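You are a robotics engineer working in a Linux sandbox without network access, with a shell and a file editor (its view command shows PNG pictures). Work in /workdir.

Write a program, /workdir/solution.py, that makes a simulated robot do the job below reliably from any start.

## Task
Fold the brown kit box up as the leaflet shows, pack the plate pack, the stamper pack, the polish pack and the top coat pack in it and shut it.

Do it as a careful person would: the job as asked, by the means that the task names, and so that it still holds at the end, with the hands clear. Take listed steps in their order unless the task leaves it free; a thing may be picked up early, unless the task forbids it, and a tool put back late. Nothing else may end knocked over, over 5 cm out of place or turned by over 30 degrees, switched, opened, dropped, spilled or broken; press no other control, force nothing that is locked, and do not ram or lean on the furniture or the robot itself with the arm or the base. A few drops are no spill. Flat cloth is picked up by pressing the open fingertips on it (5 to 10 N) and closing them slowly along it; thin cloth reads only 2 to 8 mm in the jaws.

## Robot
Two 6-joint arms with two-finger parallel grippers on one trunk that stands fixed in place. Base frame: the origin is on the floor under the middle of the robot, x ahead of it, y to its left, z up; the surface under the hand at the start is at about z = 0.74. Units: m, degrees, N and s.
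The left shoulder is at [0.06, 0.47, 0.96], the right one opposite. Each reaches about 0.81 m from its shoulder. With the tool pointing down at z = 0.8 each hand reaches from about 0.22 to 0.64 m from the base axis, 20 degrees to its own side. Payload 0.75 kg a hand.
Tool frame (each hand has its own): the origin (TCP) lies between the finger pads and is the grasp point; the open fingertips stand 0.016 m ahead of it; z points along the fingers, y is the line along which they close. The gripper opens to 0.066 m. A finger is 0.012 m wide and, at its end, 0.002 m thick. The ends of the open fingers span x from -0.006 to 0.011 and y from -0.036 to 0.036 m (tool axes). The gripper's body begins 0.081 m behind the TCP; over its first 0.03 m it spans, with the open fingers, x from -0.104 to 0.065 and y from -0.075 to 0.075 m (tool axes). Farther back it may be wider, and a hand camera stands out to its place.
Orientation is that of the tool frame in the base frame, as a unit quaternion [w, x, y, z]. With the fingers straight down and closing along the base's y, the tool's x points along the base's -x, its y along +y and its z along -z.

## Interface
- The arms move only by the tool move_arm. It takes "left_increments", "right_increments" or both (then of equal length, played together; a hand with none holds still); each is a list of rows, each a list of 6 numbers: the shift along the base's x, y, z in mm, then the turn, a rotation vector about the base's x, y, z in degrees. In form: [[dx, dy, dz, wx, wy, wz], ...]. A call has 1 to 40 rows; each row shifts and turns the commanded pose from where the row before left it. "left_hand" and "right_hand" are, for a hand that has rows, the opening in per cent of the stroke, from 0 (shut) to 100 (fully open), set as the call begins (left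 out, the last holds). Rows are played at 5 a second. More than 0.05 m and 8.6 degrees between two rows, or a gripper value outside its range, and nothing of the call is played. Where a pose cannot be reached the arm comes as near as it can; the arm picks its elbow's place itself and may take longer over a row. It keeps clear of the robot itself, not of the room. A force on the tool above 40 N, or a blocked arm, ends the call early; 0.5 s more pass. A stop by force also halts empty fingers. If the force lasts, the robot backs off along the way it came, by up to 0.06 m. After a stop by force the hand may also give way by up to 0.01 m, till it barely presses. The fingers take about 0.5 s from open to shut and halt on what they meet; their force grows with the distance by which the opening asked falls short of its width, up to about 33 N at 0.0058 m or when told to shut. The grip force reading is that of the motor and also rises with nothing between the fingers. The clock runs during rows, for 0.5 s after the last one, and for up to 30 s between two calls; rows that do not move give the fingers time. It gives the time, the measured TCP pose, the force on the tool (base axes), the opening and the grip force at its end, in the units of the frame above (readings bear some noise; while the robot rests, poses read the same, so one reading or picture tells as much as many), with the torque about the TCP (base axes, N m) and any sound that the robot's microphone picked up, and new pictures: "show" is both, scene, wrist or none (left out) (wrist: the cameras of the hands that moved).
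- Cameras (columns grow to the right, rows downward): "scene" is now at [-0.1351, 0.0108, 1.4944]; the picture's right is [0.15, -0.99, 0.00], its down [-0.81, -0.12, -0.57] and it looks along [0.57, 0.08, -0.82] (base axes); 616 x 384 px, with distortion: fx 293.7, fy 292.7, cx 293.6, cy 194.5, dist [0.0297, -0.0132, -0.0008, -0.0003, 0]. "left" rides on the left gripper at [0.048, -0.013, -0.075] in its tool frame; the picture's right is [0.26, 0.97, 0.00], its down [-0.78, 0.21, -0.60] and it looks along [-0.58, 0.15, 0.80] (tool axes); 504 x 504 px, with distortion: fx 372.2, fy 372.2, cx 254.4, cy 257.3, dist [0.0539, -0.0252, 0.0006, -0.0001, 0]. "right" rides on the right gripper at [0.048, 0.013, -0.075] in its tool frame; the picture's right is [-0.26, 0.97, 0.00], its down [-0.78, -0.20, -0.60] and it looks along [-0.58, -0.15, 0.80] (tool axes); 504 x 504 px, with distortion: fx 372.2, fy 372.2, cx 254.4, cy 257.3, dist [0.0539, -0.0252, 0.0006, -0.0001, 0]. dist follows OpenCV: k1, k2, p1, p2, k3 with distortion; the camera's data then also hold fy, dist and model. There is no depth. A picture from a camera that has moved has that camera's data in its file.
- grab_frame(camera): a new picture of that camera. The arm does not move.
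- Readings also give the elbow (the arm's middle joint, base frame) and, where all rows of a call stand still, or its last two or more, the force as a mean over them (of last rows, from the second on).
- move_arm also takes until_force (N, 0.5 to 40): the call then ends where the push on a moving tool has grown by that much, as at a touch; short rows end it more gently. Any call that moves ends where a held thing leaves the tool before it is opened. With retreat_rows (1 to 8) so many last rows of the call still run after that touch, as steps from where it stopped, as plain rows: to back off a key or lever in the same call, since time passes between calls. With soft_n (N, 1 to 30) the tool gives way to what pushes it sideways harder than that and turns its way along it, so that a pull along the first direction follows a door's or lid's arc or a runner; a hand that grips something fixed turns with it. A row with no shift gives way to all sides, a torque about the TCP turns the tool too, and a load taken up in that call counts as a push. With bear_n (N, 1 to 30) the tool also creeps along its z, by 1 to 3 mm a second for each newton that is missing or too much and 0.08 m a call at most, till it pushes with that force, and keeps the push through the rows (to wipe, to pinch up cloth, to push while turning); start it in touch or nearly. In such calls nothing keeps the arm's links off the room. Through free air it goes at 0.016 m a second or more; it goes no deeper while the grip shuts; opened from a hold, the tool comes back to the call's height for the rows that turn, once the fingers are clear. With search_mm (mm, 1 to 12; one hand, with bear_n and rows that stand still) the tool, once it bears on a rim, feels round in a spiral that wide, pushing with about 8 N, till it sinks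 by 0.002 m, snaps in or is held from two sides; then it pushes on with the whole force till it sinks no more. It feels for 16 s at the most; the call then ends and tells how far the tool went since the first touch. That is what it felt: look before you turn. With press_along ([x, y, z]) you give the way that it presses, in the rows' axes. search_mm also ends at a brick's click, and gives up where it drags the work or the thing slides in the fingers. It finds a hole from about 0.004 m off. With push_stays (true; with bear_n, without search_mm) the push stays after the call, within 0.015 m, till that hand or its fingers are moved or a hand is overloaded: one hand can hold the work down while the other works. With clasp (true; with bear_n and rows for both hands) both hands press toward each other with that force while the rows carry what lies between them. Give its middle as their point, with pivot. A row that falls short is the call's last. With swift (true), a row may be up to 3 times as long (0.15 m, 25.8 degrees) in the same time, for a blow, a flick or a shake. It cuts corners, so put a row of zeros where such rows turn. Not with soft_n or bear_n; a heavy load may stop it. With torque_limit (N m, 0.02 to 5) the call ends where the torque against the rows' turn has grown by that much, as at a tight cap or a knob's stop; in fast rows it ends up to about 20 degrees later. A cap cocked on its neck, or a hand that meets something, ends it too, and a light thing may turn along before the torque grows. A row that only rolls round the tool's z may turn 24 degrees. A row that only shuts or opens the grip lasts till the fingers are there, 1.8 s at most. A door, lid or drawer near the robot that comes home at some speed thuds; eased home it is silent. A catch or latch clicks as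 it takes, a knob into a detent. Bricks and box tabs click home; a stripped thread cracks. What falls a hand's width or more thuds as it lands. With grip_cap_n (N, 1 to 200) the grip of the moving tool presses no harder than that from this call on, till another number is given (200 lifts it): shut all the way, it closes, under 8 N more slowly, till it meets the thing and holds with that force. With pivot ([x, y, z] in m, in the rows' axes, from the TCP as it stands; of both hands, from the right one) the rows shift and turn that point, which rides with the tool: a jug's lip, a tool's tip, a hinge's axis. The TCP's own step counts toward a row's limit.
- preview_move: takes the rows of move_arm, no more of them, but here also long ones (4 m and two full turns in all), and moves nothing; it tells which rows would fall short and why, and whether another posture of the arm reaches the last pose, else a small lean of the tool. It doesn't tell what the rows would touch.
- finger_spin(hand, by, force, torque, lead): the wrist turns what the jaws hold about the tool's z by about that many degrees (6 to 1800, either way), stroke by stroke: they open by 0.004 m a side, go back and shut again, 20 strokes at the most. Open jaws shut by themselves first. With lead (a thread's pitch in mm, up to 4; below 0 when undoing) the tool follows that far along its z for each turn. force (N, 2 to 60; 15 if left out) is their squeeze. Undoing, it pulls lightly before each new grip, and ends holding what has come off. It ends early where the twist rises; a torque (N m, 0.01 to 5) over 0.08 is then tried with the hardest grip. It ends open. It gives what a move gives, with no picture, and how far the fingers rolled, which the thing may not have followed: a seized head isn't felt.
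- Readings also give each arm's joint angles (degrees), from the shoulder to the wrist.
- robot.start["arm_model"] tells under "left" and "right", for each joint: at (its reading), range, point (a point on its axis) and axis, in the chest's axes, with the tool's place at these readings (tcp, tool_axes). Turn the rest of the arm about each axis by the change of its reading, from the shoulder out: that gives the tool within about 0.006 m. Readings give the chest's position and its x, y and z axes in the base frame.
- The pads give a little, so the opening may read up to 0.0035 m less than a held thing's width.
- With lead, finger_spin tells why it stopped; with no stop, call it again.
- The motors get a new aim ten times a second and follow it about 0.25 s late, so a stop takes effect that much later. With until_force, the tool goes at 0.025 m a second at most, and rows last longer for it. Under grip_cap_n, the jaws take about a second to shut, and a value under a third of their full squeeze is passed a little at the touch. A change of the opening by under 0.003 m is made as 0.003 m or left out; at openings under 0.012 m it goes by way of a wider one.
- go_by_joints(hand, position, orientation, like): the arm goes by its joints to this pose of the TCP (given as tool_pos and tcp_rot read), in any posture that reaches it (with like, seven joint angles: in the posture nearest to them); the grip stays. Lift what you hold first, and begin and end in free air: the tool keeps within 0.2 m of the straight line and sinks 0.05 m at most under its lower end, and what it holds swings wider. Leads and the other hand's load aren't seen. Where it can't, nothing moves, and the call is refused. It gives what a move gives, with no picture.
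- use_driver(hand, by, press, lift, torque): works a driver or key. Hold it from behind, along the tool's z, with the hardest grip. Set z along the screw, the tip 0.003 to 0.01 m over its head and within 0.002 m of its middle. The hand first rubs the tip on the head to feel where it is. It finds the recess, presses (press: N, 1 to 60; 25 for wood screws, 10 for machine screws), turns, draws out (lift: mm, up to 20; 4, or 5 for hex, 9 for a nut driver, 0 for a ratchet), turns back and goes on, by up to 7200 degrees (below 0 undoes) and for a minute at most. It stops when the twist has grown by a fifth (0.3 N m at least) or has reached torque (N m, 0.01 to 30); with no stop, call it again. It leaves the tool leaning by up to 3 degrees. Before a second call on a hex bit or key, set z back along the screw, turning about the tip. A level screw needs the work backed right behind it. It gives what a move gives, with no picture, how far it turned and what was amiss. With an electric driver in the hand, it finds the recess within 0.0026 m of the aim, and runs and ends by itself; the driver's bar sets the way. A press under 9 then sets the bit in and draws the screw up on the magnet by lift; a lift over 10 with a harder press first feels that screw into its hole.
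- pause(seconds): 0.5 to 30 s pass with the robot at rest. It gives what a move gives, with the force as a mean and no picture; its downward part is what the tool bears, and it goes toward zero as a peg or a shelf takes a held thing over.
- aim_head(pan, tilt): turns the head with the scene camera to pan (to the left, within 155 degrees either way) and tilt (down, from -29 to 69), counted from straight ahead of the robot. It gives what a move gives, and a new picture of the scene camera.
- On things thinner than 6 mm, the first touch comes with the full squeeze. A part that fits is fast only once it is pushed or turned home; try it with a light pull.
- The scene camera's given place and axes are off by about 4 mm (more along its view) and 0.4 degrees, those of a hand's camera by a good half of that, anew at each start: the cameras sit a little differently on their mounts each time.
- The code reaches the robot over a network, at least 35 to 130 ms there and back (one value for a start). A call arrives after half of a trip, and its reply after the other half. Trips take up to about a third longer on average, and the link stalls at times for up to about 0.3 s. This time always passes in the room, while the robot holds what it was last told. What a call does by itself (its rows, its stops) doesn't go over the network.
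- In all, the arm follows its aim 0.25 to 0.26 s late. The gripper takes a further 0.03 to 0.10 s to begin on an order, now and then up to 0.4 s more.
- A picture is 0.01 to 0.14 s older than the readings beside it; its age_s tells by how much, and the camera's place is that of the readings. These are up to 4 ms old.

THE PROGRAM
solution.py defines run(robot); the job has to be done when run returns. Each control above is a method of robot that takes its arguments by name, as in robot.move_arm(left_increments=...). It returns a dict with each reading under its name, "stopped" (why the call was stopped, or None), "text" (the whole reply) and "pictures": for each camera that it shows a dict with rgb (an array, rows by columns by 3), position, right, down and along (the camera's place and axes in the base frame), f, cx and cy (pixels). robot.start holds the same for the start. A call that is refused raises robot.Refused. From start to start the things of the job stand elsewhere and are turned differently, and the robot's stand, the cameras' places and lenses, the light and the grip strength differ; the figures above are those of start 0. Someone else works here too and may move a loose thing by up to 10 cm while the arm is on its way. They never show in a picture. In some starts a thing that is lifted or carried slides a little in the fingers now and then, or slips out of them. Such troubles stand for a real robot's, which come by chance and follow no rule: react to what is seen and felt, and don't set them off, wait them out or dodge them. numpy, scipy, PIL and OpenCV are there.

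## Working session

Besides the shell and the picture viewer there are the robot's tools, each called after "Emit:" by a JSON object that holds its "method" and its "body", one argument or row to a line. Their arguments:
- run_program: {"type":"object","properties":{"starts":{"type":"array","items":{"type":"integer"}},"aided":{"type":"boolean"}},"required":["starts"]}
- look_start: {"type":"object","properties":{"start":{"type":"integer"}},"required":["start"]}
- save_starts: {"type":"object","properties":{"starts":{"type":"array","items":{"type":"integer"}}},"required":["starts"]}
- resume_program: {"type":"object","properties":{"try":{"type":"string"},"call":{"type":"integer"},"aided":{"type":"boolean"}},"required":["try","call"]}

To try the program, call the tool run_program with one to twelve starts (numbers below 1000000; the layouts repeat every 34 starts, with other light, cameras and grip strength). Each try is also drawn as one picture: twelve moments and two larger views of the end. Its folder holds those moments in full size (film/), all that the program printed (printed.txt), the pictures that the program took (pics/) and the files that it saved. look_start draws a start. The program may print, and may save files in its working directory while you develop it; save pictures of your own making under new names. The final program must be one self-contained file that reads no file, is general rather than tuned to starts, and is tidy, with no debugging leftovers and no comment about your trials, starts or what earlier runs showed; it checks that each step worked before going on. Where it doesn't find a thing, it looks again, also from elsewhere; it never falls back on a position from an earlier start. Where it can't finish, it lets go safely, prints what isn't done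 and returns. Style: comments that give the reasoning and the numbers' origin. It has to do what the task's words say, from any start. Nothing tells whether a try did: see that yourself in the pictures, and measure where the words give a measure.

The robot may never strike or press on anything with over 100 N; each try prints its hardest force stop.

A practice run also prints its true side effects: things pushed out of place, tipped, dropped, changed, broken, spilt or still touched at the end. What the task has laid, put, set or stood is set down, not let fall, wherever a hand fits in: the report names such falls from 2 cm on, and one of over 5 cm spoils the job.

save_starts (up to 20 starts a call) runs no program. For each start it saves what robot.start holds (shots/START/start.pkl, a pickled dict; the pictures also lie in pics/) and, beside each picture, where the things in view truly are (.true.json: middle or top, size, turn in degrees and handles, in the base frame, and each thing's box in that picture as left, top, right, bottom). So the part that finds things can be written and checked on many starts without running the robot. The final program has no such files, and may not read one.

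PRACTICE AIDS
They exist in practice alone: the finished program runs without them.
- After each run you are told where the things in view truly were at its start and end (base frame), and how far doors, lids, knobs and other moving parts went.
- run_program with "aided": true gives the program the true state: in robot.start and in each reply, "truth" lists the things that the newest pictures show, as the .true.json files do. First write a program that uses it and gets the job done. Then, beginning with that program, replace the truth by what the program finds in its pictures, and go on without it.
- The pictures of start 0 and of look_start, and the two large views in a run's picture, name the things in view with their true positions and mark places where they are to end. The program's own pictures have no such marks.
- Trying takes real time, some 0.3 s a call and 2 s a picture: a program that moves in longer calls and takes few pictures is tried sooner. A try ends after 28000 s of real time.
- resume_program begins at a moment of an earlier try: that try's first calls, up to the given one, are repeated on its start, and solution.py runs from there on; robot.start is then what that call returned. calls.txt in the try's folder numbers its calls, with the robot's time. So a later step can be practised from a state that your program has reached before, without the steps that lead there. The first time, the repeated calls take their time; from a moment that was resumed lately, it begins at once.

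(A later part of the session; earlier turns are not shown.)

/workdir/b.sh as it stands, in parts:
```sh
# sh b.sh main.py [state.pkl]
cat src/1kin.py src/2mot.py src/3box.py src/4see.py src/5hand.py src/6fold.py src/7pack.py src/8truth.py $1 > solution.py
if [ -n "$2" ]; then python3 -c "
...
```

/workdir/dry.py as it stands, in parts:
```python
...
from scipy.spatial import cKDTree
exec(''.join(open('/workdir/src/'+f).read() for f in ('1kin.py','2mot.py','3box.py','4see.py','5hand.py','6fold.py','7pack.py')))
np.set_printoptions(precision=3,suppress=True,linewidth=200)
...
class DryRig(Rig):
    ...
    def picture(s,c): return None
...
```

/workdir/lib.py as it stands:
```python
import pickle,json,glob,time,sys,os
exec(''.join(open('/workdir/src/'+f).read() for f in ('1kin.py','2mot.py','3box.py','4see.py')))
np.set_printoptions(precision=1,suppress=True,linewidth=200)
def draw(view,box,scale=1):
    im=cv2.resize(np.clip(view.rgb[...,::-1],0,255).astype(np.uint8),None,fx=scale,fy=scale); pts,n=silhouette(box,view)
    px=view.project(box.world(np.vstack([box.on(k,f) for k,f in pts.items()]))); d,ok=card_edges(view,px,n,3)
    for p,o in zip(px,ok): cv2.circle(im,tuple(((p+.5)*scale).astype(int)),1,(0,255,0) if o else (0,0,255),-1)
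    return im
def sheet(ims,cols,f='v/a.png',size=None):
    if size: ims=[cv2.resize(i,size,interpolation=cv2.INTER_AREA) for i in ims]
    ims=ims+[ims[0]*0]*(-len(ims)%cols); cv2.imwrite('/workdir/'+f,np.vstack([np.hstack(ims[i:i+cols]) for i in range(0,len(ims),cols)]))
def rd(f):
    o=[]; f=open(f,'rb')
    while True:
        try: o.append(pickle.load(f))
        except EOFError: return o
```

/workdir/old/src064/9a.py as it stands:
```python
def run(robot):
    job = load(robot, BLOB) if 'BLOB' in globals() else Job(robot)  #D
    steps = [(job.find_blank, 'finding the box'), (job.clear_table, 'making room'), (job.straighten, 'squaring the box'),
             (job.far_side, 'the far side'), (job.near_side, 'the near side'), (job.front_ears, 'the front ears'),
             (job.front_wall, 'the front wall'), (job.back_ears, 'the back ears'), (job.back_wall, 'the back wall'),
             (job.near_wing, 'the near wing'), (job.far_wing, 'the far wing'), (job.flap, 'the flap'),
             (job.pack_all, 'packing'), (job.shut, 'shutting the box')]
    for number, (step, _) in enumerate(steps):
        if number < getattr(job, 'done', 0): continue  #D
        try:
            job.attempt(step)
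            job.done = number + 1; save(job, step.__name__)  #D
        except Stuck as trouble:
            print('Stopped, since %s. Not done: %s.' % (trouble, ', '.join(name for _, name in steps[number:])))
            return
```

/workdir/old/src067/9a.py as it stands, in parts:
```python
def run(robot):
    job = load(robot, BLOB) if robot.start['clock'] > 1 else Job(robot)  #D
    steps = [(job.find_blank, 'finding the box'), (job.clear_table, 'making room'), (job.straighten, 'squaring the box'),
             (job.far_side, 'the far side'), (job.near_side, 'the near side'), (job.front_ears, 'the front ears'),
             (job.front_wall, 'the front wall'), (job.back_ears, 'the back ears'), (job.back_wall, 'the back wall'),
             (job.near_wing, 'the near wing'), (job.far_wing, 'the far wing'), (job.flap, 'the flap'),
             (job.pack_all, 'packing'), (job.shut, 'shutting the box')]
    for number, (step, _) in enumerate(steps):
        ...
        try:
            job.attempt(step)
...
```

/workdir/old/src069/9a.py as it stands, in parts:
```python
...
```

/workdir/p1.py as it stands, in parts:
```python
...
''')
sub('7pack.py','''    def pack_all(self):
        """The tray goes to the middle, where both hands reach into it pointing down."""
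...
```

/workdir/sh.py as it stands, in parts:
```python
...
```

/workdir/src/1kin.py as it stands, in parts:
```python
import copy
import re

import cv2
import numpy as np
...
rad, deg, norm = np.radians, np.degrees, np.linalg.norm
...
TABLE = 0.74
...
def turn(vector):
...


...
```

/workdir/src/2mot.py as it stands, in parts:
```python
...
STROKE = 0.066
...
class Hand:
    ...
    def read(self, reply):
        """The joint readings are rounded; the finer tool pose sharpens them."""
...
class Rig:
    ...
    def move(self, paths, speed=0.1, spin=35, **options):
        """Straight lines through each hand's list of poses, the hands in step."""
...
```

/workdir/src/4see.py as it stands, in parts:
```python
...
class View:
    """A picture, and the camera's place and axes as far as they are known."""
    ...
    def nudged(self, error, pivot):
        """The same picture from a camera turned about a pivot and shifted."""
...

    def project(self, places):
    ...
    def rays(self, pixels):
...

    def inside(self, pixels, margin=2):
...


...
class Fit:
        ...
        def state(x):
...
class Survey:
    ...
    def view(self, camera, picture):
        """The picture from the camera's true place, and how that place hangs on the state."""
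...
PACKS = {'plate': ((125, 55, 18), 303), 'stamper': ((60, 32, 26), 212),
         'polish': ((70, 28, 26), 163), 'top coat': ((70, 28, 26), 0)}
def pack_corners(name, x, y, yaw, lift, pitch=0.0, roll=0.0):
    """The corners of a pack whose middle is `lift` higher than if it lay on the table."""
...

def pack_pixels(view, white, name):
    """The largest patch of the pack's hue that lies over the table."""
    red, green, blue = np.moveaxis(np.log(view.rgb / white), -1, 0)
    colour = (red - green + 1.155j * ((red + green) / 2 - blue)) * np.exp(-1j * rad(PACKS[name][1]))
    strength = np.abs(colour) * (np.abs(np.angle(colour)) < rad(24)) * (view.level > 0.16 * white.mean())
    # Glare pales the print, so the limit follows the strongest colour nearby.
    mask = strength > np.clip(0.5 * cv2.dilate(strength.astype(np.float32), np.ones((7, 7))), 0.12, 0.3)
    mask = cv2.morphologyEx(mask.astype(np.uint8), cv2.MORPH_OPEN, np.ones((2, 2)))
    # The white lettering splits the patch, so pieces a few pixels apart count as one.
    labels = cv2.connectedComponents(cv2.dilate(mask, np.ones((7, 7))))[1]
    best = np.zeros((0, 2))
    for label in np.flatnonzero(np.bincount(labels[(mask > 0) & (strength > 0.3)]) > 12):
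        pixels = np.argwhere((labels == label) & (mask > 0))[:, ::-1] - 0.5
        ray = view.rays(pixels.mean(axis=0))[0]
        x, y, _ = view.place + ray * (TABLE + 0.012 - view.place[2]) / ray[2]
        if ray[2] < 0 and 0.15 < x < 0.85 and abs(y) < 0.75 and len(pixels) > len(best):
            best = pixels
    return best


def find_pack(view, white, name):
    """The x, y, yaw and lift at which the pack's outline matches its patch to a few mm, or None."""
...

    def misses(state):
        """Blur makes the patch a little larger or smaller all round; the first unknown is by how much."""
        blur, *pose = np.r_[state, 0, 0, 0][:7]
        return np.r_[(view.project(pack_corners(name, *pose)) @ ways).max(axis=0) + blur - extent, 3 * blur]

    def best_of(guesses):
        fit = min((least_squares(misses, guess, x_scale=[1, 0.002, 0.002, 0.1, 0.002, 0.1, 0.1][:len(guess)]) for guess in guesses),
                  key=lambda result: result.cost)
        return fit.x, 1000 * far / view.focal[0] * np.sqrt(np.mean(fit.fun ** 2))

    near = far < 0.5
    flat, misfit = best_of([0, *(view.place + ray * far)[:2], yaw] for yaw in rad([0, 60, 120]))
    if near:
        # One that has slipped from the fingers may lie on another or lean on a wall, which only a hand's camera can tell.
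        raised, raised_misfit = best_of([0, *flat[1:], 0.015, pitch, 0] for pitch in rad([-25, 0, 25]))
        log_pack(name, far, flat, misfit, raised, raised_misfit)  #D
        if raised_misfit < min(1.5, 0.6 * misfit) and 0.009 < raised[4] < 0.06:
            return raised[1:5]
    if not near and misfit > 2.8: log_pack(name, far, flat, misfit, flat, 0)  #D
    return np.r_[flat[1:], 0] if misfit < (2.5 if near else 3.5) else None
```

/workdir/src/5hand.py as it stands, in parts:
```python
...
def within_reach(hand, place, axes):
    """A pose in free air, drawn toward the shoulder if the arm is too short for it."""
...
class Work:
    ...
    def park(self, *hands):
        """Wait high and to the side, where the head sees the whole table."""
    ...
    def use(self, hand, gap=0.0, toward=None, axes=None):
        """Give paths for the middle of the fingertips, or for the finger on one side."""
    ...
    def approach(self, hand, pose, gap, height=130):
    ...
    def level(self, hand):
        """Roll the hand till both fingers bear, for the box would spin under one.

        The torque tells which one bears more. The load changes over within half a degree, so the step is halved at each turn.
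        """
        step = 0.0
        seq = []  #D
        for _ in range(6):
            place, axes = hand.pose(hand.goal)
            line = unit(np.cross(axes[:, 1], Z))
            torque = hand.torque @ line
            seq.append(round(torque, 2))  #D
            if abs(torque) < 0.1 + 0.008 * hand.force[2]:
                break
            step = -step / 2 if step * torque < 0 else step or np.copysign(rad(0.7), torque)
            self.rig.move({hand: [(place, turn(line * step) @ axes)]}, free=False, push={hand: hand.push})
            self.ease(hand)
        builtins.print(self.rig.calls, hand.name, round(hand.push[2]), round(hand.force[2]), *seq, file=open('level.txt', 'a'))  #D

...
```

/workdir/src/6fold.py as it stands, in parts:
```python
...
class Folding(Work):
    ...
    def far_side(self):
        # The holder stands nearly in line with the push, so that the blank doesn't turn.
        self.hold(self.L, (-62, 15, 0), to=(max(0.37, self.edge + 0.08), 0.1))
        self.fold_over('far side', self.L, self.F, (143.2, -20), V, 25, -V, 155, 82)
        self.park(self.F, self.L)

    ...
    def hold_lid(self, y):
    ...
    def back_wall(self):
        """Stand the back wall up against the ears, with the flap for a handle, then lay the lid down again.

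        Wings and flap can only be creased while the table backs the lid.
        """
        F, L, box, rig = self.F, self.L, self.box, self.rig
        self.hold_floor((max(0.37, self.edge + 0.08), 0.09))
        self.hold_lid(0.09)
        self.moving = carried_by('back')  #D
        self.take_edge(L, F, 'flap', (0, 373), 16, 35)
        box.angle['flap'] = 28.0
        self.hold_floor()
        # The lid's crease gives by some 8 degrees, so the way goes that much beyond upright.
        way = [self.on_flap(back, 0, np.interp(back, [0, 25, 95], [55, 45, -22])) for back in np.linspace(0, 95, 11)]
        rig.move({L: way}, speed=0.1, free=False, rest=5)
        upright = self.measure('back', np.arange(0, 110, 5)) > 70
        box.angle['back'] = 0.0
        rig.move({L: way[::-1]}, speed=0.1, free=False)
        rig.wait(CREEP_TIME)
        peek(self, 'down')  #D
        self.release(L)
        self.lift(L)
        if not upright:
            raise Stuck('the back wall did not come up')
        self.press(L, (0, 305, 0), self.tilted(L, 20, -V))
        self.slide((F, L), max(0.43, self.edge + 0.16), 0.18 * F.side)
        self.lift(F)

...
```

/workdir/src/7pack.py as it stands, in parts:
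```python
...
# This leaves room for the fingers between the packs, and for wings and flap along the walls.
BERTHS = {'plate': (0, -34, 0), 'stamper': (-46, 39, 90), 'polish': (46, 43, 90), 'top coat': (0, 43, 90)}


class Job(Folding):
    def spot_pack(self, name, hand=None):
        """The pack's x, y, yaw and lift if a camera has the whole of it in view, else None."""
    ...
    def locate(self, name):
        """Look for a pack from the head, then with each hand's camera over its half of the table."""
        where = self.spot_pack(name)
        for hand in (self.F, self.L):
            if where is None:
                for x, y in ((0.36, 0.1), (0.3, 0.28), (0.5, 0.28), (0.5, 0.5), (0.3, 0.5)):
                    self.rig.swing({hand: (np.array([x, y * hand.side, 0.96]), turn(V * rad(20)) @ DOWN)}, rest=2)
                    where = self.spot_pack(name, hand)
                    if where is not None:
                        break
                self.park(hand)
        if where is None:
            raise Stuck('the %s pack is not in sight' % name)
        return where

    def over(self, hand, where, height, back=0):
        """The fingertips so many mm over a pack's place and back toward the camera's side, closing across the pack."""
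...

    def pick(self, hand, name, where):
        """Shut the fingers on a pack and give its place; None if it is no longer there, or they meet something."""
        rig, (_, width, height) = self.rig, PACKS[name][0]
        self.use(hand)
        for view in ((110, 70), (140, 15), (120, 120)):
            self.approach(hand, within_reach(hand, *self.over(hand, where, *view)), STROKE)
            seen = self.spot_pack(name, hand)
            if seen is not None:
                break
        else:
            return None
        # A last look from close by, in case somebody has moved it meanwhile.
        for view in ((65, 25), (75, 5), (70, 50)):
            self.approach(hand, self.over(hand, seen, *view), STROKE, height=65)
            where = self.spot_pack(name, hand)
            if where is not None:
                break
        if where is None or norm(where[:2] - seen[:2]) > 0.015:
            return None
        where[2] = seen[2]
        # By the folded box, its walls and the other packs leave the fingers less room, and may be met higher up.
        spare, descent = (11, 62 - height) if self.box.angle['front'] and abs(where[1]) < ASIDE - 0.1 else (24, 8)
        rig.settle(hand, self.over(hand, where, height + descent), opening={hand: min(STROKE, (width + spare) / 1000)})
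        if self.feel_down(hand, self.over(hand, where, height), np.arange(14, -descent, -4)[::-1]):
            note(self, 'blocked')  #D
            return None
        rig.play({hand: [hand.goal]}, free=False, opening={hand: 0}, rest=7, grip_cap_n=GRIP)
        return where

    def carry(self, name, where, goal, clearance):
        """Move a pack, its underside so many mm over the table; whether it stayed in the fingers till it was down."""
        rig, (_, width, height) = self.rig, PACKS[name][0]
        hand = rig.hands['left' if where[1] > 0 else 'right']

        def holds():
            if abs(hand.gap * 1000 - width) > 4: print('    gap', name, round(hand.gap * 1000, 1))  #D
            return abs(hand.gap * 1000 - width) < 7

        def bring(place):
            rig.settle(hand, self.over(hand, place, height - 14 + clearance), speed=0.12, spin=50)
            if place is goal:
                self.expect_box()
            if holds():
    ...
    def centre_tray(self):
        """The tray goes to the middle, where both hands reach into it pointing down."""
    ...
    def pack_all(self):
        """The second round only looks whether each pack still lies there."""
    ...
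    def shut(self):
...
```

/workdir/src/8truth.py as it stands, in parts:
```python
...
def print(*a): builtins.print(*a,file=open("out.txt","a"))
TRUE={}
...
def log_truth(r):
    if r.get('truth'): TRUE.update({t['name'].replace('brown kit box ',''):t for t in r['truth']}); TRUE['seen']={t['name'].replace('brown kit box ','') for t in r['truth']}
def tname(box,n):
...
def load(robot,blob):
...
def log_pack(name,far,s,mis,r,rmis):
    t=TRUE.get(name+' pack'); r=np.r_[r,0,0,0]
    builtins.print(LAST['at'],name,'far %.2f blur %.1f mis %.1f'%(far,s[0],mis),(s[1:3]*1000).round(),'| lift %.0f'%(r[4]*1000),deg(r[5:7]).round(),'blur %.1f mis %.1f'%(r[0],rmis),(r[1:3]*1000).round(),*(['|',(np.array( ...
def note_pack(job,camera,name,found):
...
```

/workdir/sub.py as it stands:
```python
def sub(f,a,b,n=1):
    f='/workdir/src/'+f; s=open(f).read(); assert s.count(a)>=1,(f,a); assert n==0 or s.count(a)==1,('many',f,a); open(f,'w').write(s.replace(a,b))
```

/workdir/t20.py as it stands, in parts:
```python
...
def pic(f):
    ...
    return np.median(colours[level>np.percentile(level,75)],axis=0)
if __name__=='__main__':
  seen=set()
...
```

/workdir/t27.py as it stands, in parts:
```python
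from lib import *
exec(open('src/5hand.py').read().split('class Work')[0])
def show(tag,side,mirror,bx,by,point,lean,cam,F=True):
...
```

```bash
cd /workdir && cat runs/078_start151/pics/1587_scene.json | head -c 900; echo; tail -3 runs/078_start151/calls.txt | cut -c1-200; ls runs/078_start151/pics | grep -c true; python3 - <<'E'
import pickle
d=pickle.load(open('/workdir/runs/078_start136/pack_all.pkl','rb')) if 0 else None
E
ls runs | sed -n '/^07[0-9]/p' | tr '\n' ' '
```

```text
{"position": [-0.1359, -0.0136, 1.4941], "right": [-0.1873, -0.9823, 0.0], "down": [-0.8087, 0.1542, -0.5677], "along": [0.5577, -0.1063, -0.8232], "f": 268.3, "cx": 293.6, "cy": 194.5, "fy": 267.4, "dist": [0.0297, -0.0132, -0.0008, -0.0003, 0], "model": "radial", "age_s": 0.102}
1577 1938.7 s move_arm
1578 1940.1 s move_arm
1579 1941.0 s move_arm
0
070_start27 071_start27 072_start36 072_start39 072_start42 072_start45 072_start48 072_start50 072_start58 072_start63 073_start39 074_start39 075_start36 075_start39 075_start63 076_start69 076_start71 076_start72 076_start73 076_start74 076_start77 076_start78 076_start80 076_start93 076_start96 077_start112 077_start115 077_start117 077_start119 077_start120 077_start121 077_start123 077_start124 077_start125 077_start128 077_start132 077_start134 078_start136 078_start139 078_start146 078_start151 078_start155 078_start156 078_start157 078_start161 078_start165 078_start168 
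```

```bash
cd /workdir && cat > t28.py <<'E'
# scene fits of the packs lying in the tray
from t20 import *
import sys
LAST={}
def log_pack(name,far,s,mis,r,rmis): LAST['m']=mis
num=lambda f:int(os.path.basename(f).split('_')[0])
def cases():
  for d in sorted(glob.glob('runs/07[5-9]*')+glob.glob('runs/0[89]*')):
    if not os.path.exists(d+'/pack_all.pkl') or not os.path.exists(d+'/shut.pkl'): continue
    s=pickle.load(open(d+'/pack_all.pkl','rb')); e=pickle.load(open(d+'/shut.pkl','rb'))
    if 'polish pack' not in s['true']: continue
    fs=sorted(glob.glob(d+'/pics/*_scene.png'),key=num)
    off=num(fs[-1])-(e['calls']-1)
    f=[f for f in fs if num(f)<=s['calls']-1+off]
    if not f or num(f[-1])<s['calls']-4+off: continue
    v=View(pic(f[-1])); v=v.nudged(s['survey']['scene'],v.place); w=s['job']['white']; w=w['scene'] if isinstance(w,dict) else w
    yield d,v,w,s
if __name__=='__main__':
  src=open('src/4see.py').read(); exec(src.replace("if not near and misfit > 2.8: log_pack","log_pack"))
  for d,v,w,s in cases():
    o=d[5:]; g=np.array([s['box']['x'],s['box']['y']])-s['true']['brown kit box']['centre'][:2]
    for n in PACKS:
        r=find_pack(v,w,n); t=s['true'][n+' pack']
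        o+=' | %.1f '%LAST['m']+('None' if r is None else '%3.0f %3.0f %3.0f'%(*((r[:2]-t['centre'][:2]-g)*1000),(deg(r[2])-t['yaw']+90)%180-90))
    print(o)
E
python3 t28.py
```

```text
076_start69 | 2.3   4  -4  -0 | 2.9   4  -3  -2 | 4.1 None | 1.9   2  -3  -1
076_start71 | 2.0   2  -4   0 | 2.5   1  -3  -2 | 3.6 None | 2.1   0  -3   1
076_start72 | 2.0   1  -3  -1 | 2.5   0  -3  -2 | 3.8 None | 1.8  -1  -6  -1
076_start73 | 2.0   1  -4  -1 | 2.3   2  -2  -2 | 3.2   3  -3  -1 | 1.6   1  -3  -1
076_start74 | 1.8   0  -5  -0 | 2.4   0  -3  -0 | 3.9 None | 2.2   2  -6   2
076_start77 | 2.0  -0  -2  -0 | 2.1   0  -2  -2 | 3.3   4  -2  -4 | 1.9   0  -3  -3
076_start80 | 2.3   3  -3   0 | 2.6   2  -2   1 | 4.1 None | 1.6   1  -3   1
076_start93 | 2.1   1   0  -1 | 2.1   1   1   1 | 4.0 None | 2.2   2  -0   0
076_start96 | 2.0   3  -4   0 | 2.4   2  -4  -1 | 3.4   3  -6  -1 | 2.0   0  -7  -2
077_start115 | 1.6   1  -3   1 | 2.0   2  -2   2 | 3.6 None | 2.6   3  -5   3
077_start117 | 1.6   3  -3   0 | 2.0   1  -1  -0 | 3.3   4  -3  -1 | 2.7   3  -4   3
077_start119 | 2.2   2  -3  -1 | 2.0   1  -2  -2 | 3.6 None | 1.5   1  -6  -2
077_start120 | 1.6   1  -4   0 | 2.5   2  -3  -0 | 4.6 None | 1.8   1  -4  -2
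077_start121 | 2.0   2  -3  -1 | 2.7   2  -3  -4 | 3.8 None | 2.3   2  -3  -2
077_start123 | 1.7   2  -4  -0 | 2.2   3  -2  -0 | 3.3   4  -1  -2 | 1.8   2  -3  -3
077_start124 | 1.6   2  -3   1 | 2.2   2  -2   0 | 3.2   3  -2  -0 | 1.7   1  -4   1
077_start125 | 1.8  -0  -4   0 | 2.2   1  -2   2 | 4.0 None | 2.0   2  -2   2
077_start128 | 2.1   3  -5   0 | 2.2   1  -3   0 | 4.0 None | 1.6   2  -2   1
077_start132 | 1.7   2  -4   1 | 2.7   3  -2   1 | 4.3 None | 1.9   2  -3   1
077_start134 | 2.5   7  -4  -0 | 3.0   8  -1  -3 | 3.4   8  -2  -4 | 1.6   5  -3  -1
078_start136 | 2.7   4   0   0 | 2.2   1   0   0 | 3.1   3   2   0 | 1.8   0   2   0
078_start139 | 2.1   3  -3   0 | 2.3   1  -3  -3 | 3.8 None | 1.7   1  -3   1
078_start146 | 2.3   1  -3   1 | 2.6   1  -3   1 | 3.6 None | 1.8   2  -5   2
078_start155 | 1.7   1  -4  -0 | 2.1   2  -3  -0 | 4.0 None | 1.8   2  -3   2
078_start161 | 1.9   1  -0  -0 | 3.0   2  -0   2 | 4.1 None | 1.9   1  -1   1
078_start168 | 2.8   7  -4   1 | 3.4   8  -5  -0 | 3.4   7  -2  -3 | 2.0   5  -3   1
```

```bash
cd /workdir && cp src/4see.py /tmp/4see.bak && python3 - <<'E'
from sub import sub
sub('4see.py','''        """Blur makes the patch a little larger or smaller all round; the first unknown is by how much."""
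        blur, *pose = np.r_[state, 0, 0, 0][:7]
        return np.r_[(view.project(pack_corners(name, *pose)) @ ways).max(axis=0) + blur - extent, 3 * blur]
''','''        """Blur makes the patch a little larger or smaller all round, and shade or a wall hides the foot of the pack's sides."""
        blur, hidden, *pose = np.r_[state, 0, 0, 0][:8]
        corners = pack_corners(name, *pose)
        corners[::2] += np.clip(hidden, 0, 1) * (corners[1::2] - corners[::2])
        return np.r_[(view.project(corners) @ ways).max(axis=0) + blur - extent, 3 * blur, hidden]
''')
sub('4see.py','''        fit = min((least_squares(misses, guess, x_scale=[1, 0.002, 0.002, 0.1, 0.002, 0.1, 0.1][:len(guess)]) for guess in guesses),
                  key=lambda result: result.cost)
        return fit.x, 1000''','''        scales = [1, 0.2, 0.002, 0.002, 0.1, 0.002, 0.1, 0.1]
        fit = min((least_squares(misses, [0, 0.3, *pose], x_scale=scales[:2 + len(pose)]) for pose in guesses), key=lambda fit: fit.cost)
        return fit.x[2:], 1000''')
sub('4see.py',"best_of([0, *(view.place + ray * far)[:2], yaw] for","best_of([*(view.place + ray * far)[:2], yaw] for")
sub('4see.py',"best_of([0, *flat[1:], 0.015, pitch, 0] for","best_of([*flat, 0.015, pitch, 0] for")
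sub('4see.py',"0.009 < raised[4] < 0.06:\n            return raised[1:5]","0.009 < raised[3] < 0.06:\n            return raised[:4]")
sub('4see.py',"return np.r_[flat[1:], 0] if","return np.r_[flat, 0] if")
sub('8truth.py',"t=TRUE.get(name+' pack'); r=np.r_[r,0,0,0]","t=TRUE.get(name+' pack'); r=np.r_[0,r,0,0,0]; s=np.r_[0,s]")
sub('8truth.py',"'far %.2f blur %.1f mis %.1f'%(far,s[0],mis)","'far %.2f mis %.1f'%(far,mis)")
sub('8truth.py',"'blur %.1f mis %.1f'%(r[0],rmis)","'mis %.1f'%rmis")
E
python3 t28.py
```

```text
076_start69 | 1.1  -2  -4  -1 | 1.2  -3  -4  -2 | 2.0  -4  -4  -5 | 1.0  -2  -3  -1
076_start71 | 1.1  -3  -4   0 | 1.2  -5  -3  -3 | 1.7  -6  -3   1 | 1.2  -4  -3   1
076_start72 | 1.3  -3  -3  -1 | 1.2  -6  -4  -3 | 1.4  -6  -6  -4 | 1.6  -3  -7  -2
076_start73 | 1.0  -4  -3  -1 | 0.9  -4  -3  -2 | 1.7  -5  -4  -1 | 0.7  -3  -4  -1
076_start74 | 0.9  -4  -4  -1 | 1.1  -5  -3  -0 | 1.9  -6  -4   0 | 1.5  -3  -6   2
076_start77 | 1.4  -5  -2  -0 | 1.1  -4  -3  -3 | 1.7  -4  -3  -4 | 0.9  -4  -4  -4
076_start80 | 1.1  -3  -3  -0 | 1.2  -4  -3   1 | 2.4  -6  -5  -0 | 0.7  -3  -3   1
076_start93 | 1.1  -4   1  -1 | 1.2  -4   1   1 | 2.2  -6   0   4 | 0.9  -4  -0   0
076_start96 | 0.9  -3  -4  -0 | 1.0  -4  -4  -2 | 1.3  -5  -6  -2 | 1.8  -2  -7  -2
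077_start115 | 1.1  -2  -3   0 | 1.1  -3  -2   2 | 2.1  -4  -3   1 | 1.4  -3  -5   3
077_start117 | 1.0  -1  -2  -0 | 1.0  -3  -2  -1 | 1.6  -4  -3  -1 | 1.4  -3  -4   1
077_start119 | 1.2  -4  -3  -1 | 0.9  -4  -3  -3 | 1.8  -5  -4  -5 | 1.2  -2  -7  -2
077_start120 | 0.8  -3  -3  -0 | 0.9  -4  -3  -1 | 2.0  -6  -5   5 | 1.0  -3  -4  -2
077_start121 | 1.3  -2  -3  -1 | 1.4  -5  -3  -5 | 1.7  -5  -4  -4 | 1.1  -4  -4  -3
077_start123 | 0.9  -3  -3  -0 | 1.0  -3  -3  -0 | 2.1  -3  -2  -2 | 1.0  -2  -3  -3
077_start124 | 1.0  -2  -3   1 | 0.7  -3  -3   1 | 1.8  -4  -2   1 | 1.2  -3  -5   2
077_start125 | 1.2  -4  -3  -0 | 0.9  -5  -2   2 | 2.4  -6  -4   1 | 0.9  -3  -3   2
077_start128 | 0.9  -3  -4  -0 | 1.0  -4  -4   0 | 2.2  -5  -6   0 | 1.0  -2  -3   0
077_start132 | 1.1  -2  -3   0 | 1.1  -4  -2   2 | 2.1  -5  -4   4 | 0.8  -3  -4   1
077_start134 | 1.2   1  -3  -1 | 0.9  -0  -2  -4 | 2.0   0  -3  -4 | 0.7   1  -3  -1
078_start136 | 1.2  -2   1  -0 | 0.7  -5  -0   1 | 1.7  -4   2   0 | 1.0  -4   1   0
078_start139 | 0.9  -3  -2  -0 | 1.2  -4  -3  -2 | 1.8  -5  -4  -0 | 1.1  -3  -3   2
078_start146 | 1.3  -5  -3  -0 | 1.1  -5  -3   1 | 1.9  -5  -4  -1 | 1.3  -2  -5   2
078_start155 | 1.0  -3  -3  -0 | 1.1  -3  -3  -0 | 1.6  -3  -3   1 | 1.0  -2  -3   2
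078_start161 | 1.3  -3   0  -1 | 1.3  -6  -1   2 | 3.1  -5  -2   1 | 0.9  -4  -2   1
078_start168 | 1.5   1  -3   0 | 1.1  -0  -5   0 | 1.5  -2  -3  -4 | 1.1  -0  -4   1
```

```bash
cd /workdir && cat > t29.py <<'E'
from t20 import *
LAST={}
def log_pack(name,far,s,mis,r,rmis): LAST['m']=(mis,rmis)
new=find_pack
exec(open('/tmp/4see.bak').read()); old=find_pack
for s in (136,139,146,157,161):
    d='runs/078_start%d'%s; W=pickle.load(open(d+'/centre_tray.pkl','rb'))['job']['white']; o=[]
    for l in open(d+'/packs.txt'):
        c=int(l.split()[0]); n=l.split(' far')[0].split(' ',1)[1]; far=float(l.split('far ')[1].split()[0])
        f=glob.glob(d+'/pics/%03d_[lr]*.png'%c)
        if far>.25 or not f: continue
        v=View(pic(f[0])); w=W[f[0].split('_')[-1][:-4]]
        a=old(v,w,n); ma=LAST.get('m'); b=new(v,w,n); mb=LAST.get('m')
        if a is None and b is None: continue
        if a is None or b is None or norm(a[:2]-b[:2])>.0015 or abs(a[3]-b[3])>.003 or abs((deg(a[2]-b[2])+90)%180-90)>1.5:
            print(s,c,n,far,*[None if x is None else np.r_[x[:2]*1000,deg(x[2]),x[3]*1000].round() for x in(a,b)],np.round(ma,1),np.round(mb,1),l.split('|')[-1].strip())
        else: o.append(c)
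    print(s,'same',len(o))
E
python3 t29.py
```

```text
Traceback (most recent call last):
  File "/workdir/t29.py", line 13, in <module>
    a=old(v,w,n); ma=LAST.get('m'); b=new(v,w,n); mb=LAST.get('m')
                                      ~~~^^^^^^^
  File "<string>", line 722, in find_pack
NameError: name 'log_pack' is not defined
```

```bash
cd /workdir && sed -i 's/^new=find_pack/import builtins; builtins.log_pack=log_pack; new=find_pack/' t29.py && python3 t29.py
```

```text
136 same 1
139 1142 plate 0.15 [ 319. -543.    5.    0.] [ 317. -543.    5.    0.] [1.6 0.2] [1.4 0.2] [ 353. -127.  751.] t 0
139 same 0
146 same 0
157 same 0
161 1492 top coat 0.22 [343. 543.  -1.   0.] [342. 542. 180.   0.] [0.9 0.3] [0.6 0.3] [339. 541. 753.] t 0
161 same 1
```

```bash
cd /workdir && cat > t29.py <<'E'
from t20 import *
LAST={}
def log_pack(name,far,s,mis,r,rmis): LAST['m']=(mis,rmis); LAST['far']=far
import builtins; builtins.log_pack=log_pack; new=find_pack
exec(open('/tmp/4see.bak').read()); old=find_pack
num=lambda f:int(os.path.basename(f).split('_')[0])
for s in (136,146,157):
    d='runs/078_start%d'%s; S=pickle.load(open(d+'/centre_tray.pkl','rb')); W=S['job']['white']; o=[]
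    for f in sorted(glob.glob(d+'/pics/*_[lr]*.png'),key=num):
      if not(30<num(f)<170 or S['calls']+30<num(f)<S['calls']+360): continue
      v=View(pic(f)); w=W[f.split('_')[-1][:-4]]
      for n in PACKS:
        p=pack_pixels(v,w,n)
        if len(p)<2000 or not v.inside(p,4).all(): continue
        a=old(v,w,n); ma=LAST.get('m'); b=new(v,w,n); mb=LAST.get('m')
        if a is None and b is None: continue
        if a is None or b is None or norm(a[:2]-b[:2])>.002 or abs(a[3]-b[3])>.003 or abs((deg(a[2]-b[2])+90)%180-90)>1.5:
            print(s,num(f),n,round(LAST['far'],2),*[None if x is None else np.r_[x[:2]*1000,deg(x[2]),x[3]*1000].round() for x in(a,b)],np.round(ma,1),np.round(mb,1))
        else: o.append(f)
    print(s,'same',len(o))
E
python3 t29.py
```

```text
136 1221 plate 0.21 None [350. -34.   1.   0.] [2.6 1.3] [2.  0.9]
136 1303 plate 0.3 None [348. -48.   5.   0.] [2.6 1.6] [1.9 1.3]
136 1303 stamper 0.25 [308.  23.  88.   0.] [307.  30.  90.   0.] [2.2 0.8] [0.6 0.4]
136 1307 stamper 0.18 [309.  29.  90.   0.] [309.  32.  90.   0.] [1.3 0.6] [0.7 0.5]
136 1380 plate 0.27 [345. -39.   2.  10.] [345. -44.   2.   0.] [2.2 1.2] [1.6 1. ]
136 1380 polish 0.23 [405.  40.  88.   0.] [402.  45.  91.   0.] [1.8 1.1] [0.7 0.2]
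136 1384 plate 0.21 [347. -44.   2.   0.] [347. -41. 182.   0.] [2.1 1. ] [1.6 0.9]
136 1384 polish 0.16 [406.  47.  90.   0.] [402.  51.  92.   0.] [2.3 1.4] [0.9 0.2]
136 1384 top coat 0.15 None [351.  60.  94.  35.] [3.8 2.1] [3.8 0.7]
136 1387 polish 0.15 [405.  50.  91.   0.] [402.  52.  92.   0.] [2.3 1.1] [0.8 0.3]
136 same 26
146 117 stamper 0.27 [ 571. -422.  -34.    0.] [ 567. -423.  -31.    0.] [1.7 0.3] [1.3 0.3]
146 122 stamper 0.21 [ 575. -420.  147.    0.] [ 571. -421.  149.    0.] [1.8 0.2] [1.4 0.2]
146 1188 stamper 0.28 [ 455. -534.    0.    0.] [ 449. -534.   -1.    0.] [2.  0.3] [1.1 0.3]
146 1192 stamper 0.22 [ 459. -535.    0.    0.] [ 452. -534.   -1.    0.] [2.  0.2] [1.1 0.2]
146 1266 stamper 0.21 [ 469. -538.    1.    0.] [ 467. -537.   -0.    0.] [1.1 0.2] [0.7 0.2]
146 1417 polish 0.24 None [406.  27.  92.   0.] [2.8 0.4] [0.6 0.4]
146 1421 stamper 0.2 [307.  19.  93.   0.] [310.  22.  91.   0.] [1.9 0.9] [0.5 0.4]
146 1425 polish 0.16 [402.  29.  90.   0.] [401.  32.  91.   0.] [1.  0.4] [0.4 0.2]
146 same 26
157 1161 stamper 0.3 [ 453. -549.   -1.    0.] [ 450. -548.   -2.    0.] [1.  0.2] [0.6 0.2]
157 1165 stamper 0.23 [ 454. -547.   -2.    0.] [ 452. -547.   -2.    0.] [0.8 0.2] [0.6 0.2]
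157 1270 stamper 0.23 [319.   4.  89.  16.] [317.   4.  89.  16.] [1.6 0.3] [1.6 0.2]
157 1344 stamper 0.33 None [294.  -7.  95.   0.] [3.4 2.5] [1.5 1.1]
157 1347 stamper 0.26 None [294.  -3.  98.   0.] [3.9 3. ] [2.3 1.9]
157 1421 stamper 0.33 None [294.  -7.  95.   0.] [3.4 2.5] [1.7 1.3]
157 1425 stamper 0.27 None [294.  -3.  99.   0.] [4. 3.] [2.4 1.9]
157 1425 polish 0.25 None [400.  10.  92.   0.] [5.5 0.5] [1.5 0.5]
157 1471 stamper 0.29 [291.  22.  92.   0.] [292.  26.  90.  10.] [0.6 0.3] [0.6 0.3]
157 same 24
```

```bash
cd /workdir && python3 sh.py 078_start136 left 1376:1390
```

```text
(no output)
```

View /workdir/v/a.png

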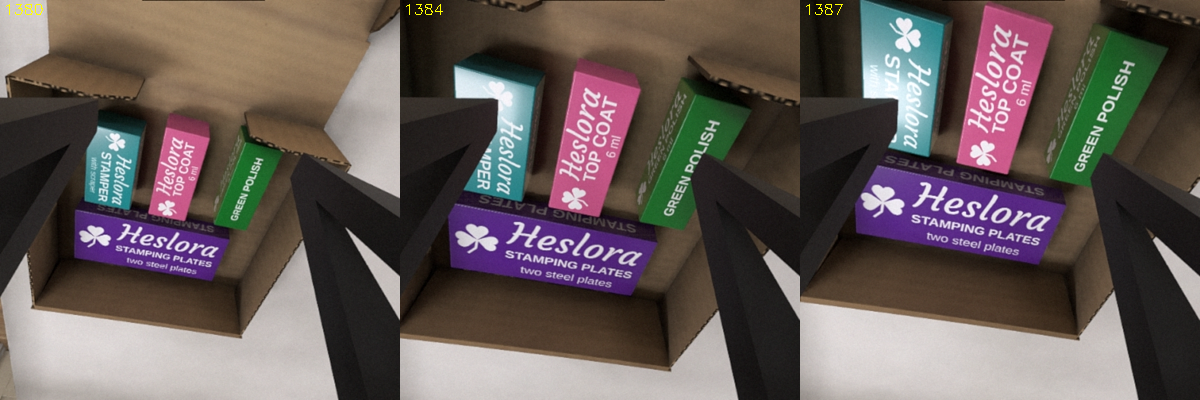

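```bash
cd /workdir && python3 - <<'E'
s=open('src/4see.py').read()
a=s.index('    def misses(state):\n        """Blur'); b=s.index("    if near:\n        # One that has slipped")
s=s[:a]+'''    def lying(x, y, yaw, hidden):
        """Shade or a wall may hide a share of its sides, from the foot up."""
        corners = pack_corners(name, x, y, yaw, 0)
        corners[::2] += np.clip(hidden, 0, 1) * (corners[1::2] - corners[::2])
        return corners

    def best_of(corners, guesses, scales):
        """Blur makes the patch a little larger or smaller all round; the first unknown is by how much."""
        def misses(state):
            return np.r_[(view.project(corners(*state[1:])) @ ways).max(axis=0) + state[0] - extent, 3 * state[0]]

        best = min((least_squares(misses, [0, *guess], x_scale=[1, *scales]) for guess in guesses), key=lambda fit: fit.cost)
        return best.x[1:], 1000 * far / view.focal[0] * np.sqrt(np.mean(best.fun ** 2))

    near, middle = far < 0.5, (view.place + ray * far)[:2]
    flat, misfit = best_of(lying, [(*middle, yaw, 0.3) for yaw in rad([0, 60, 120])], (0.002, 0.002, 0.1, 0.2))
'''+s[b:]
s=s.replace("best_of([*flat, 0.015, pitch, 0] for pitch in rad([-25, 0, 25]))","""best_of(partial(pack_corners, name), [(*flat[:3], 0.015, pitch, 0) for pitch in rad([-25, 0, 25])],
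                                        (0.002, 0.002, 0.1, 0.002, 0.1, 0.1))""").replace("np.r_[flat, 0] if","np.r_[flat[:3], 0] if")
open('src/4see.py','w').write(s)
from sub import sub
sub('1kin.py',"import re\n","import re\nfrom functools import partial\n")
E
tail -22 src/4see.py; python3 t28.py | awk '{print $1,$3,$8,$13,$18,$14,$15}' | head -30 | paste - - ; python3 t29.py
```

```text
        return corners

    def best_of(corners, guesses, scales):
        """Blur makes the patch a little larger or smaller all round; the first unknown is by how much."""
        def misses(state):
            return np.r_[(view.project(corners(*state[1:])) @ ways).max(axis=0) + state[0] - extent, 3 * state[0]]

        best = min((least_squares(misses, [0, *guess], x_scale=[1, *scales]) for guess in guesses), key=lambda fit: fit.cost)
        return best.x[1:], 1000 * far / view.focal[0] * np.sqrt(np.mean(best.fun ** 2))

    near, middle = far < 0.5, (view.place + ray * far)[:2]
    flat, misfit = best_of(lying, [(*middle, yaw, 0.3) for yaw in rad([0, 60, 120])], (0.002, 0.002, 0.1, 0.2))
    if near:
        # One that has slipped from the fingers may lie on another or lean on a wall, which only a hand's camera can tell.
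        raised, raised_misfit = best_of(partial(pack_corners, name), [(*flat[:3], 0.015, pitch, 0) for pitch in rad([-25, 0, 25])],
                                        (0.002, 0.002, 0.1, 0.002, 0.1, 0.1))
        log_pack(name, far, flat, misfit, raised, raised_misfit)  #D
        if raised_misfit < min(1.5, 0.6 * misfit) and 0.009 < raised[3] < 0.06:
            return raised[:4]
    if not near and misfit > 2.8: log_pack(name, far, flat, misfit, flat, 0)  #D
    return np.r_[flat[:3], 0] if misfit < (2.5 if near else 3.5) else None

076_start69 0.9 1.2 1.9 0.9 -4 -4	076_start71 0.9 1.1 1.6 1.2 -6 -3
076_start72 1.2 1.1 1.4 1.6 -6 -6	076_start73 0.8 0.9 1.7 0.7 -5 -4
076_start74 0.8 1.0 1.9 1.5 -6 -4	076_start77 1.4 1.1 1.6 0.8 -4 -3
076_start80 1.0 1.1 2.4 0.7 -6 -5	076_start93 1.0 1.2 2.2 0.8 -6 0
076_start96 0.7 0.9 1.2 1.8 -6 -6	077_start115 1.1 1.1 2.1 1.4 -4 -3
077_start117 0.9 1.0 1.6 1.4 -4 -3	077_start119 1.0 0.8 1.7 1.2 -5 -4
077_start120 0.8 0.8 2.0 1.0 -6 -5	077_start121 1.2 1.3 1.6 1.0 -5 -4
077_start123 0.8 1.0 2.1 1.0 -4 -2	077_start124 0.9 0.7 1.8 1.2 -5 -2
077_start125 1.1 0.8 2.4 0.8 -6 -4	077_start128 0.8 1.0 2.2 1.0 -5 -6
077_start132 1.1 1.0 2.0 0.7 -5 -4	077_start134 1.1 0.8 2.0 0.7 0 -3
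078_start136 1.1 0.6 1.7 1.0 -5 2	078_start139 0.8 1.2 1.7 1.1 -5 -4
078_start146 1.2 1.0 1.8 1.3 -5 -4	078_start155 1.0 1.1 1.5 1.0 -3 -3
078_start161 1.2 1.2 3.1 0.9 -5 -2	078_start168 1.5 1.0 1.4 1.1 -2 -3
136 1221 plate 0.21 None [350. -34.   1.   0.] [2.6 1.3] [2.  1.3]
136 1303 plate 0.3 None [348. -48.   5.   0.] [2.6 1.6] [1.9 1.6]
136 1303 stamper 0.25 [308.  23.  88.   0.] [307.  30.  90.   0.] [2.2 0.8] [0.6 0.8]
136 1380 plate 0.27 [345. -39.   2.  10.] [345. -44.   2.   0.] [2.2 1.2] [1.7 1.2]
136 1380 polish 0.23 [405.  40.  88.   0.] [401.  47.  92.   0.] [1.8 1.1] [1.  1.1]
136 1384 plate 0.21 [347. -44.   2.   0.] [347. -41.   2.   0.] [2.1 1. ] [1.7 1. ]
136 1384 polish 0.16 [406.  47.  90.   0.] [402.  51.  92.   0.] [2.3 1.4] [0.9 1.4]
136 1387 polish 0.15 [405.  50.  91.   0.] [402.  52.  92.   0.] [2.3 1.1] [0.8 1.1]
136 same 27
146 117 stamper 0.27 [ 571. -422.  -34.    0.] [ 567. -423.  149.    0.] [1.7 0.3] [1.3 0.3]
146 1188 stamper 0.28 [ 455. -534.    0.    0.] [ 449. -534.   -1.    0.] [2.  0.3] [1.1 0.3]
146 1192 stamper 0.22 [ 459. -535.    0.    0.] [ 452. -534.   -1.    0.] [2.  0.2] [1.1 0.2]
146 1266 stamper 0.21 [ 469. -538.    1.    0.] [ 467. -537.   -0.    0.] [1.1 0.2] [0.7 0.2]
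146 1417 polish 0.24 None [406.  27.  92.   0.] [2.8 0.4] [0.6 0.4]
146 1421 stamper 0.2 [307.  19.  93.   0.] [310.  22.  91.   0.] [1.9 0.9] [0.5 0.9]
146 1421 polish 0.22 [406.  30.  91.   0.] [405.  33.  92.   0.] [0.7 0.2] [0.6 0.2]
146 1425 polish 0.16 [402.  29.  90.   0.] [401.  32.  91.   0.] [1.  0.4] [0.4 0.4]
146 same 26
157 1161 stamper 0.3 [ 453. -549.   -1.    0.] [ 450. -548.   -2.    0.] [1.  0.2] [0.7 0.2]
157 1165 stamper 0.23 [ 454. -547.   -2.    0.] [ 452. -547.   -2.    0.] [0.8 0.2] [0.6 0.2]
157 1344 stamper 0.33 None [294.  -7.  95.   0.] [3.4 2.5] [1.5 2.5]
157 1347 stamper 0.26 None [294.  -3.  98.   0.] [3.9 3. ] [2.3 3. ]
157 1421 stamper 0.33 None [294.  -7.  95.   0.] [3.4 2.5] [1.7 2.5]
157 1425 stamper 0.27 None [294.  -3.  99.   0.] [4. 3.] [2.4 3. ]
157 1425 polish 0.25 None [400.  10.  92.   0.] [5.5 0.5] [1.5 0.5]
157 same 26
```

```bash
cd /workdir && python3 - <<'E'
from sub import sub
sub('5hand.py','''        The torque tells which one bears more. The load changes over within half a degree, so the step is halved at each turn.
        """
        step = 0.0
''','''        The torque tells which one bears more. The load changes over within half a degree, so the step is halved at each turn.
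        A roll about the arm's own heading leaves shoulder and elbow at rest, whose friction would add up to 25 N to the reading.
        """
        step, growth = 0.0, 1.3
        heading = turn(Z * -hand.side * hand.q[0]) @ U
''')
sub('5hand.py','''            step = -step / 2 if step * torque < 0 else step or np.copysign(rad(0.7), torque)
            self.rig.move({hand: [(place, turn(line * step) @ axes)]}, free=False, push={hand: hand.push})
''','''            if step * torque < 0:
                step, growth = -step / 2, 1.0
            else:
                step = step * growth or np.copysign(rad(0.7), torque)
            roll = heading * step * np.clip(1 / (heading @ line), -2.5, 2.5)
            self.rig.move({hand: [(place, turn(roll) @ axes)]}, free=False, push={hand: hand.push})
''')
sub('6fold.py',"self.edge + 0.08), 0.09))","self.edge + 0.08), 0.1))")
sub('6fold.py',"hold_lid(0.09)","hold_lid(0.1)")
sub('7pack.py',"((0.36, 0.1), (0.3, 0.28), (0.5, 0.28), (0.5, 0.5), (0.3, 0.5))","((0.34, 0.02), (0.38, 0.14), (0.3, 0.28), (0.5, 0.28), (0.5, 0.5), (0.3, 0.5))")
E
python3 t5.py 2>&1 | grep -oE "(back_wall: [^|]*|sweep: [^|]*|.*cannot.*)" | cut -c1-300; grep -n "hold_lid\|0.1))" src/6fold.py
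```

```text
the left hand cannot reach [0.34 0.02 0.96]
back_wall: F:top=10(press/pin) F:inner=10(press/pin) 
the left hand cannot reach [0.34 0.02 0.96]
back_wall: F:top=10(press/pin) F:inner=10(press/pin) 
67:        self.hold(self.L, (-62, 15, 0), to=(max(0.37, self.edge + 0.08), 0.1))
72:        self.hold(self.F, (28, -60, 0), 28, -V, (max(0.45, self.edge + 0.18), 0.1))
118:        self.hold(self.L, (0, 75, 0), 34, -V, (max(0.42, self.edge + 0.12), 0.1))
283:    def hold_lid(self, y):
292:        self.hold_floor((max(0.37, self.edge + 0.08), 0.1))
293:        self.hold_lid(0.1)
320:        self.hold_lid(0.135)
325:        self.hold_lid(0.135)
```

```bash
cd /workdir && python3 - <<'E'
from sub import sub
sub('7pack.py',"((0.34, 0.02), (0.38, 0.14), (0.3, 0.28),","((0.36, 0.1), (0.3, 0.28),")
sub('4see.py','''def pack_pixels(view, white, name):''','''def patch_place(view, pixels):
    """Where a patch's middle lies at half a pack's height, and how far that is along the camera's axis."""
    ray = view.rays(pixels.mean(axis=0))[0]
    far = (TABLE + 0.012 - view.place[2]) / ray[2]
    return (view.place + ray * far)[:2], far


def pack_pixels(view, white, name):''')
sub('4see.py','''        ray = view.rays(pixels.mean(axis=0))[0]
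        x, y, _ = view.place + ray * (TABLE + 0.012 - view.place[2]) / ray[2]
        if ray[2] < 0 and 0.15''','''        (x, y), far = patch_place(view, pixels)
        if far > 0 and 0.15''')
sub('4see.py','''    ray = view.rays(pixels.mean(axis=0))[0]
    far = (TABLE + 0.012 - view.place[2]) / ray[2]

    def lying''','''    middle, far = patch_place(view, pixels)

    def lying''')
sub('4see.py',"near, middle = far < 0.5, (view.place + ray * far)[:2]","near = far < 0.5")
sub('7pack.py','''        """Look for a pack from the head, then with each hand's camera over its half of the table."""
        where = self.spot_pack(name)
        for hand in''','''        """Look for a pack from the head, then with a hand's camera where its colour shows, and at last all over the table."""
        where = self.spot_pack(name)
        if where is None:
            view = self.survey.view('scene', self.rig.picture('scene'))[0]
            pixels = pack_pixels(view, self.white['scene'], name)
            if len(pixels):
                glimpse = np.r_[patch_place(view, pixels)[0], 0, 0]
                where = self.look_over(name, glimpse, HIGH_VIEWS)
                self.park(self.hand_at(glimpse))
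        for hand in''')
sub('7pack.py','''    def pick(self, hand, name, where):
        """Shut the fingers on a pack and give its place; None if it is no longer there, or they meet something."""
        rig, (_, width, height) = self.rig, PACKS[name][0]
        self.use(hand)
        for view in ((110, 70), (140, 15), (120, 120)):
            self.approach(hand, within_reach(hand, *self.over(hand, where, *view)), STROKE)
            seen = self.spot_pack(name, hand)
            if seen is not None:
                break
        else:
            return None
        # A last look from close by, in case somebody has moved it meanwhile.
        for view in ((65, 25), (75, 5), (70, 50)):
            self.approach(hand, self.over(hand, seen, *view), STROKE, height=65)
            where = self.spot_pack(name, hand)
            if where is not None:
                break
        if where is None''','''    def hand_at(self, where):
        return self.rig.hands['left' if where[1] > 0 else 'right']

    def look_over(self, name, where, views, hand=None):
        """A pack's place from the first of some views by a hand's camera in which the fingers hide none of it."""
        hand = hand or self.hand_at(where)
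        self.use(hand)
        for height, back in views:
            self.approach(hand, within_reach(hand, *self.over(hand, where, height, back)), STROKE, height=height)
            seen = self.spot_pack(name, hand)
            if seen is not None:
                return seen
        return None

    def pick(self, hand, name, where):
        """Shut the fingers on a pack and give its place; None if it is no longer there, or they meet something."""
        rig, (_, width, height) = self.rig, PACKS[name][0]
        seen = self.look_over(name, where, HIGH_VIEWS, hand)
        # A last look from close by, in case somebody has moved it meanwhile.
        where = None if seen is None else self.look_over(name, seen, LOW_VIEWS, hand)
        if where is None''')
sub('7pack.py',"hand = rig.hands['left' if where[1] > 0 else 'right']\n\n        def holds","hand = self.hand_at(where)\n\n        def holds")
sub('7pack.py','''(0, 43, 90)}
''','''(0, 43, 90)}
# The fingertips' mm over a pack and back from it, for a look from the hand's camera.
HIGH_VIEWS, LOW_VIEWS = ((110, 70), (140, 15), (120, 120)), ((65, 25), (75, 5), (70, 50))
''')
E
python3 - <<'E'
import re
s=open('/workdir/src/7pack.py').read()
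s=s.replace('''    def look_over(self, name, where, views, hand=None):''','''    def look_over(self, hand, name, where, views):''').replace("        hand = hand or self.hand_at(where)\n","")
s=s.replace("self.look_over(name, glimpse, HIGH_VIEWS)","self.look_over(self.hand_at(glimpse), name, glimpse, HIGH_VIEWS)").replace("self.look_over(name, where, HIGH_VIEWS, hand)","self.look_over(hand, name, where, HIGH_VIEWS)").replace("self.look_over(name, seen, LOW_VIEWS, hand)","self.look_over(hand, name, seen, LOW_VIEWS)")
open('/workdir/src/7pack.py','w').write(s)
E
sed -n 1,85p src/7pack.py | grep -n "look_over\|approach"; cat b.sh
```

```text
26:                where = self.look_over(self.hand_at(glimpse), name, glimpse, HIGH_VIEWS)
53:    def look_over(self, hand, name, where, views):
57:            self.approach(hand, within_reach(hand, *self.over(hand, where, height, back)), STROKE, height=height)
66:        seen = self.look_over(hand, name, where, HIGH_VIEWS)
68:        where = None if seen is None else self.look_over(hand, name, seen, LOW_VIEWS)
# sh b.sh main.py [state.pkl]
cat src/1kin.py src/2mot.py src/3box.py src/4see.py src/5hand.py src/6fold.py src/7pack.py src/8truth.py $1 > solution.py
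if [ -n "$2" ]; then python3 -c "
import pickle,base64,zlib,sys
b=open('$2','rb').read(); print('BLOB=',base64.b64encode(zlib.compress(b)),file=open('solution.py','a')); print('resume at call',pickle.loads(b)['calls'])"; fi
python3 -m py_compile solution.py
```

```bash
cd /workdir && sh b.sh src/9a.py
```

```text
(no output)
```

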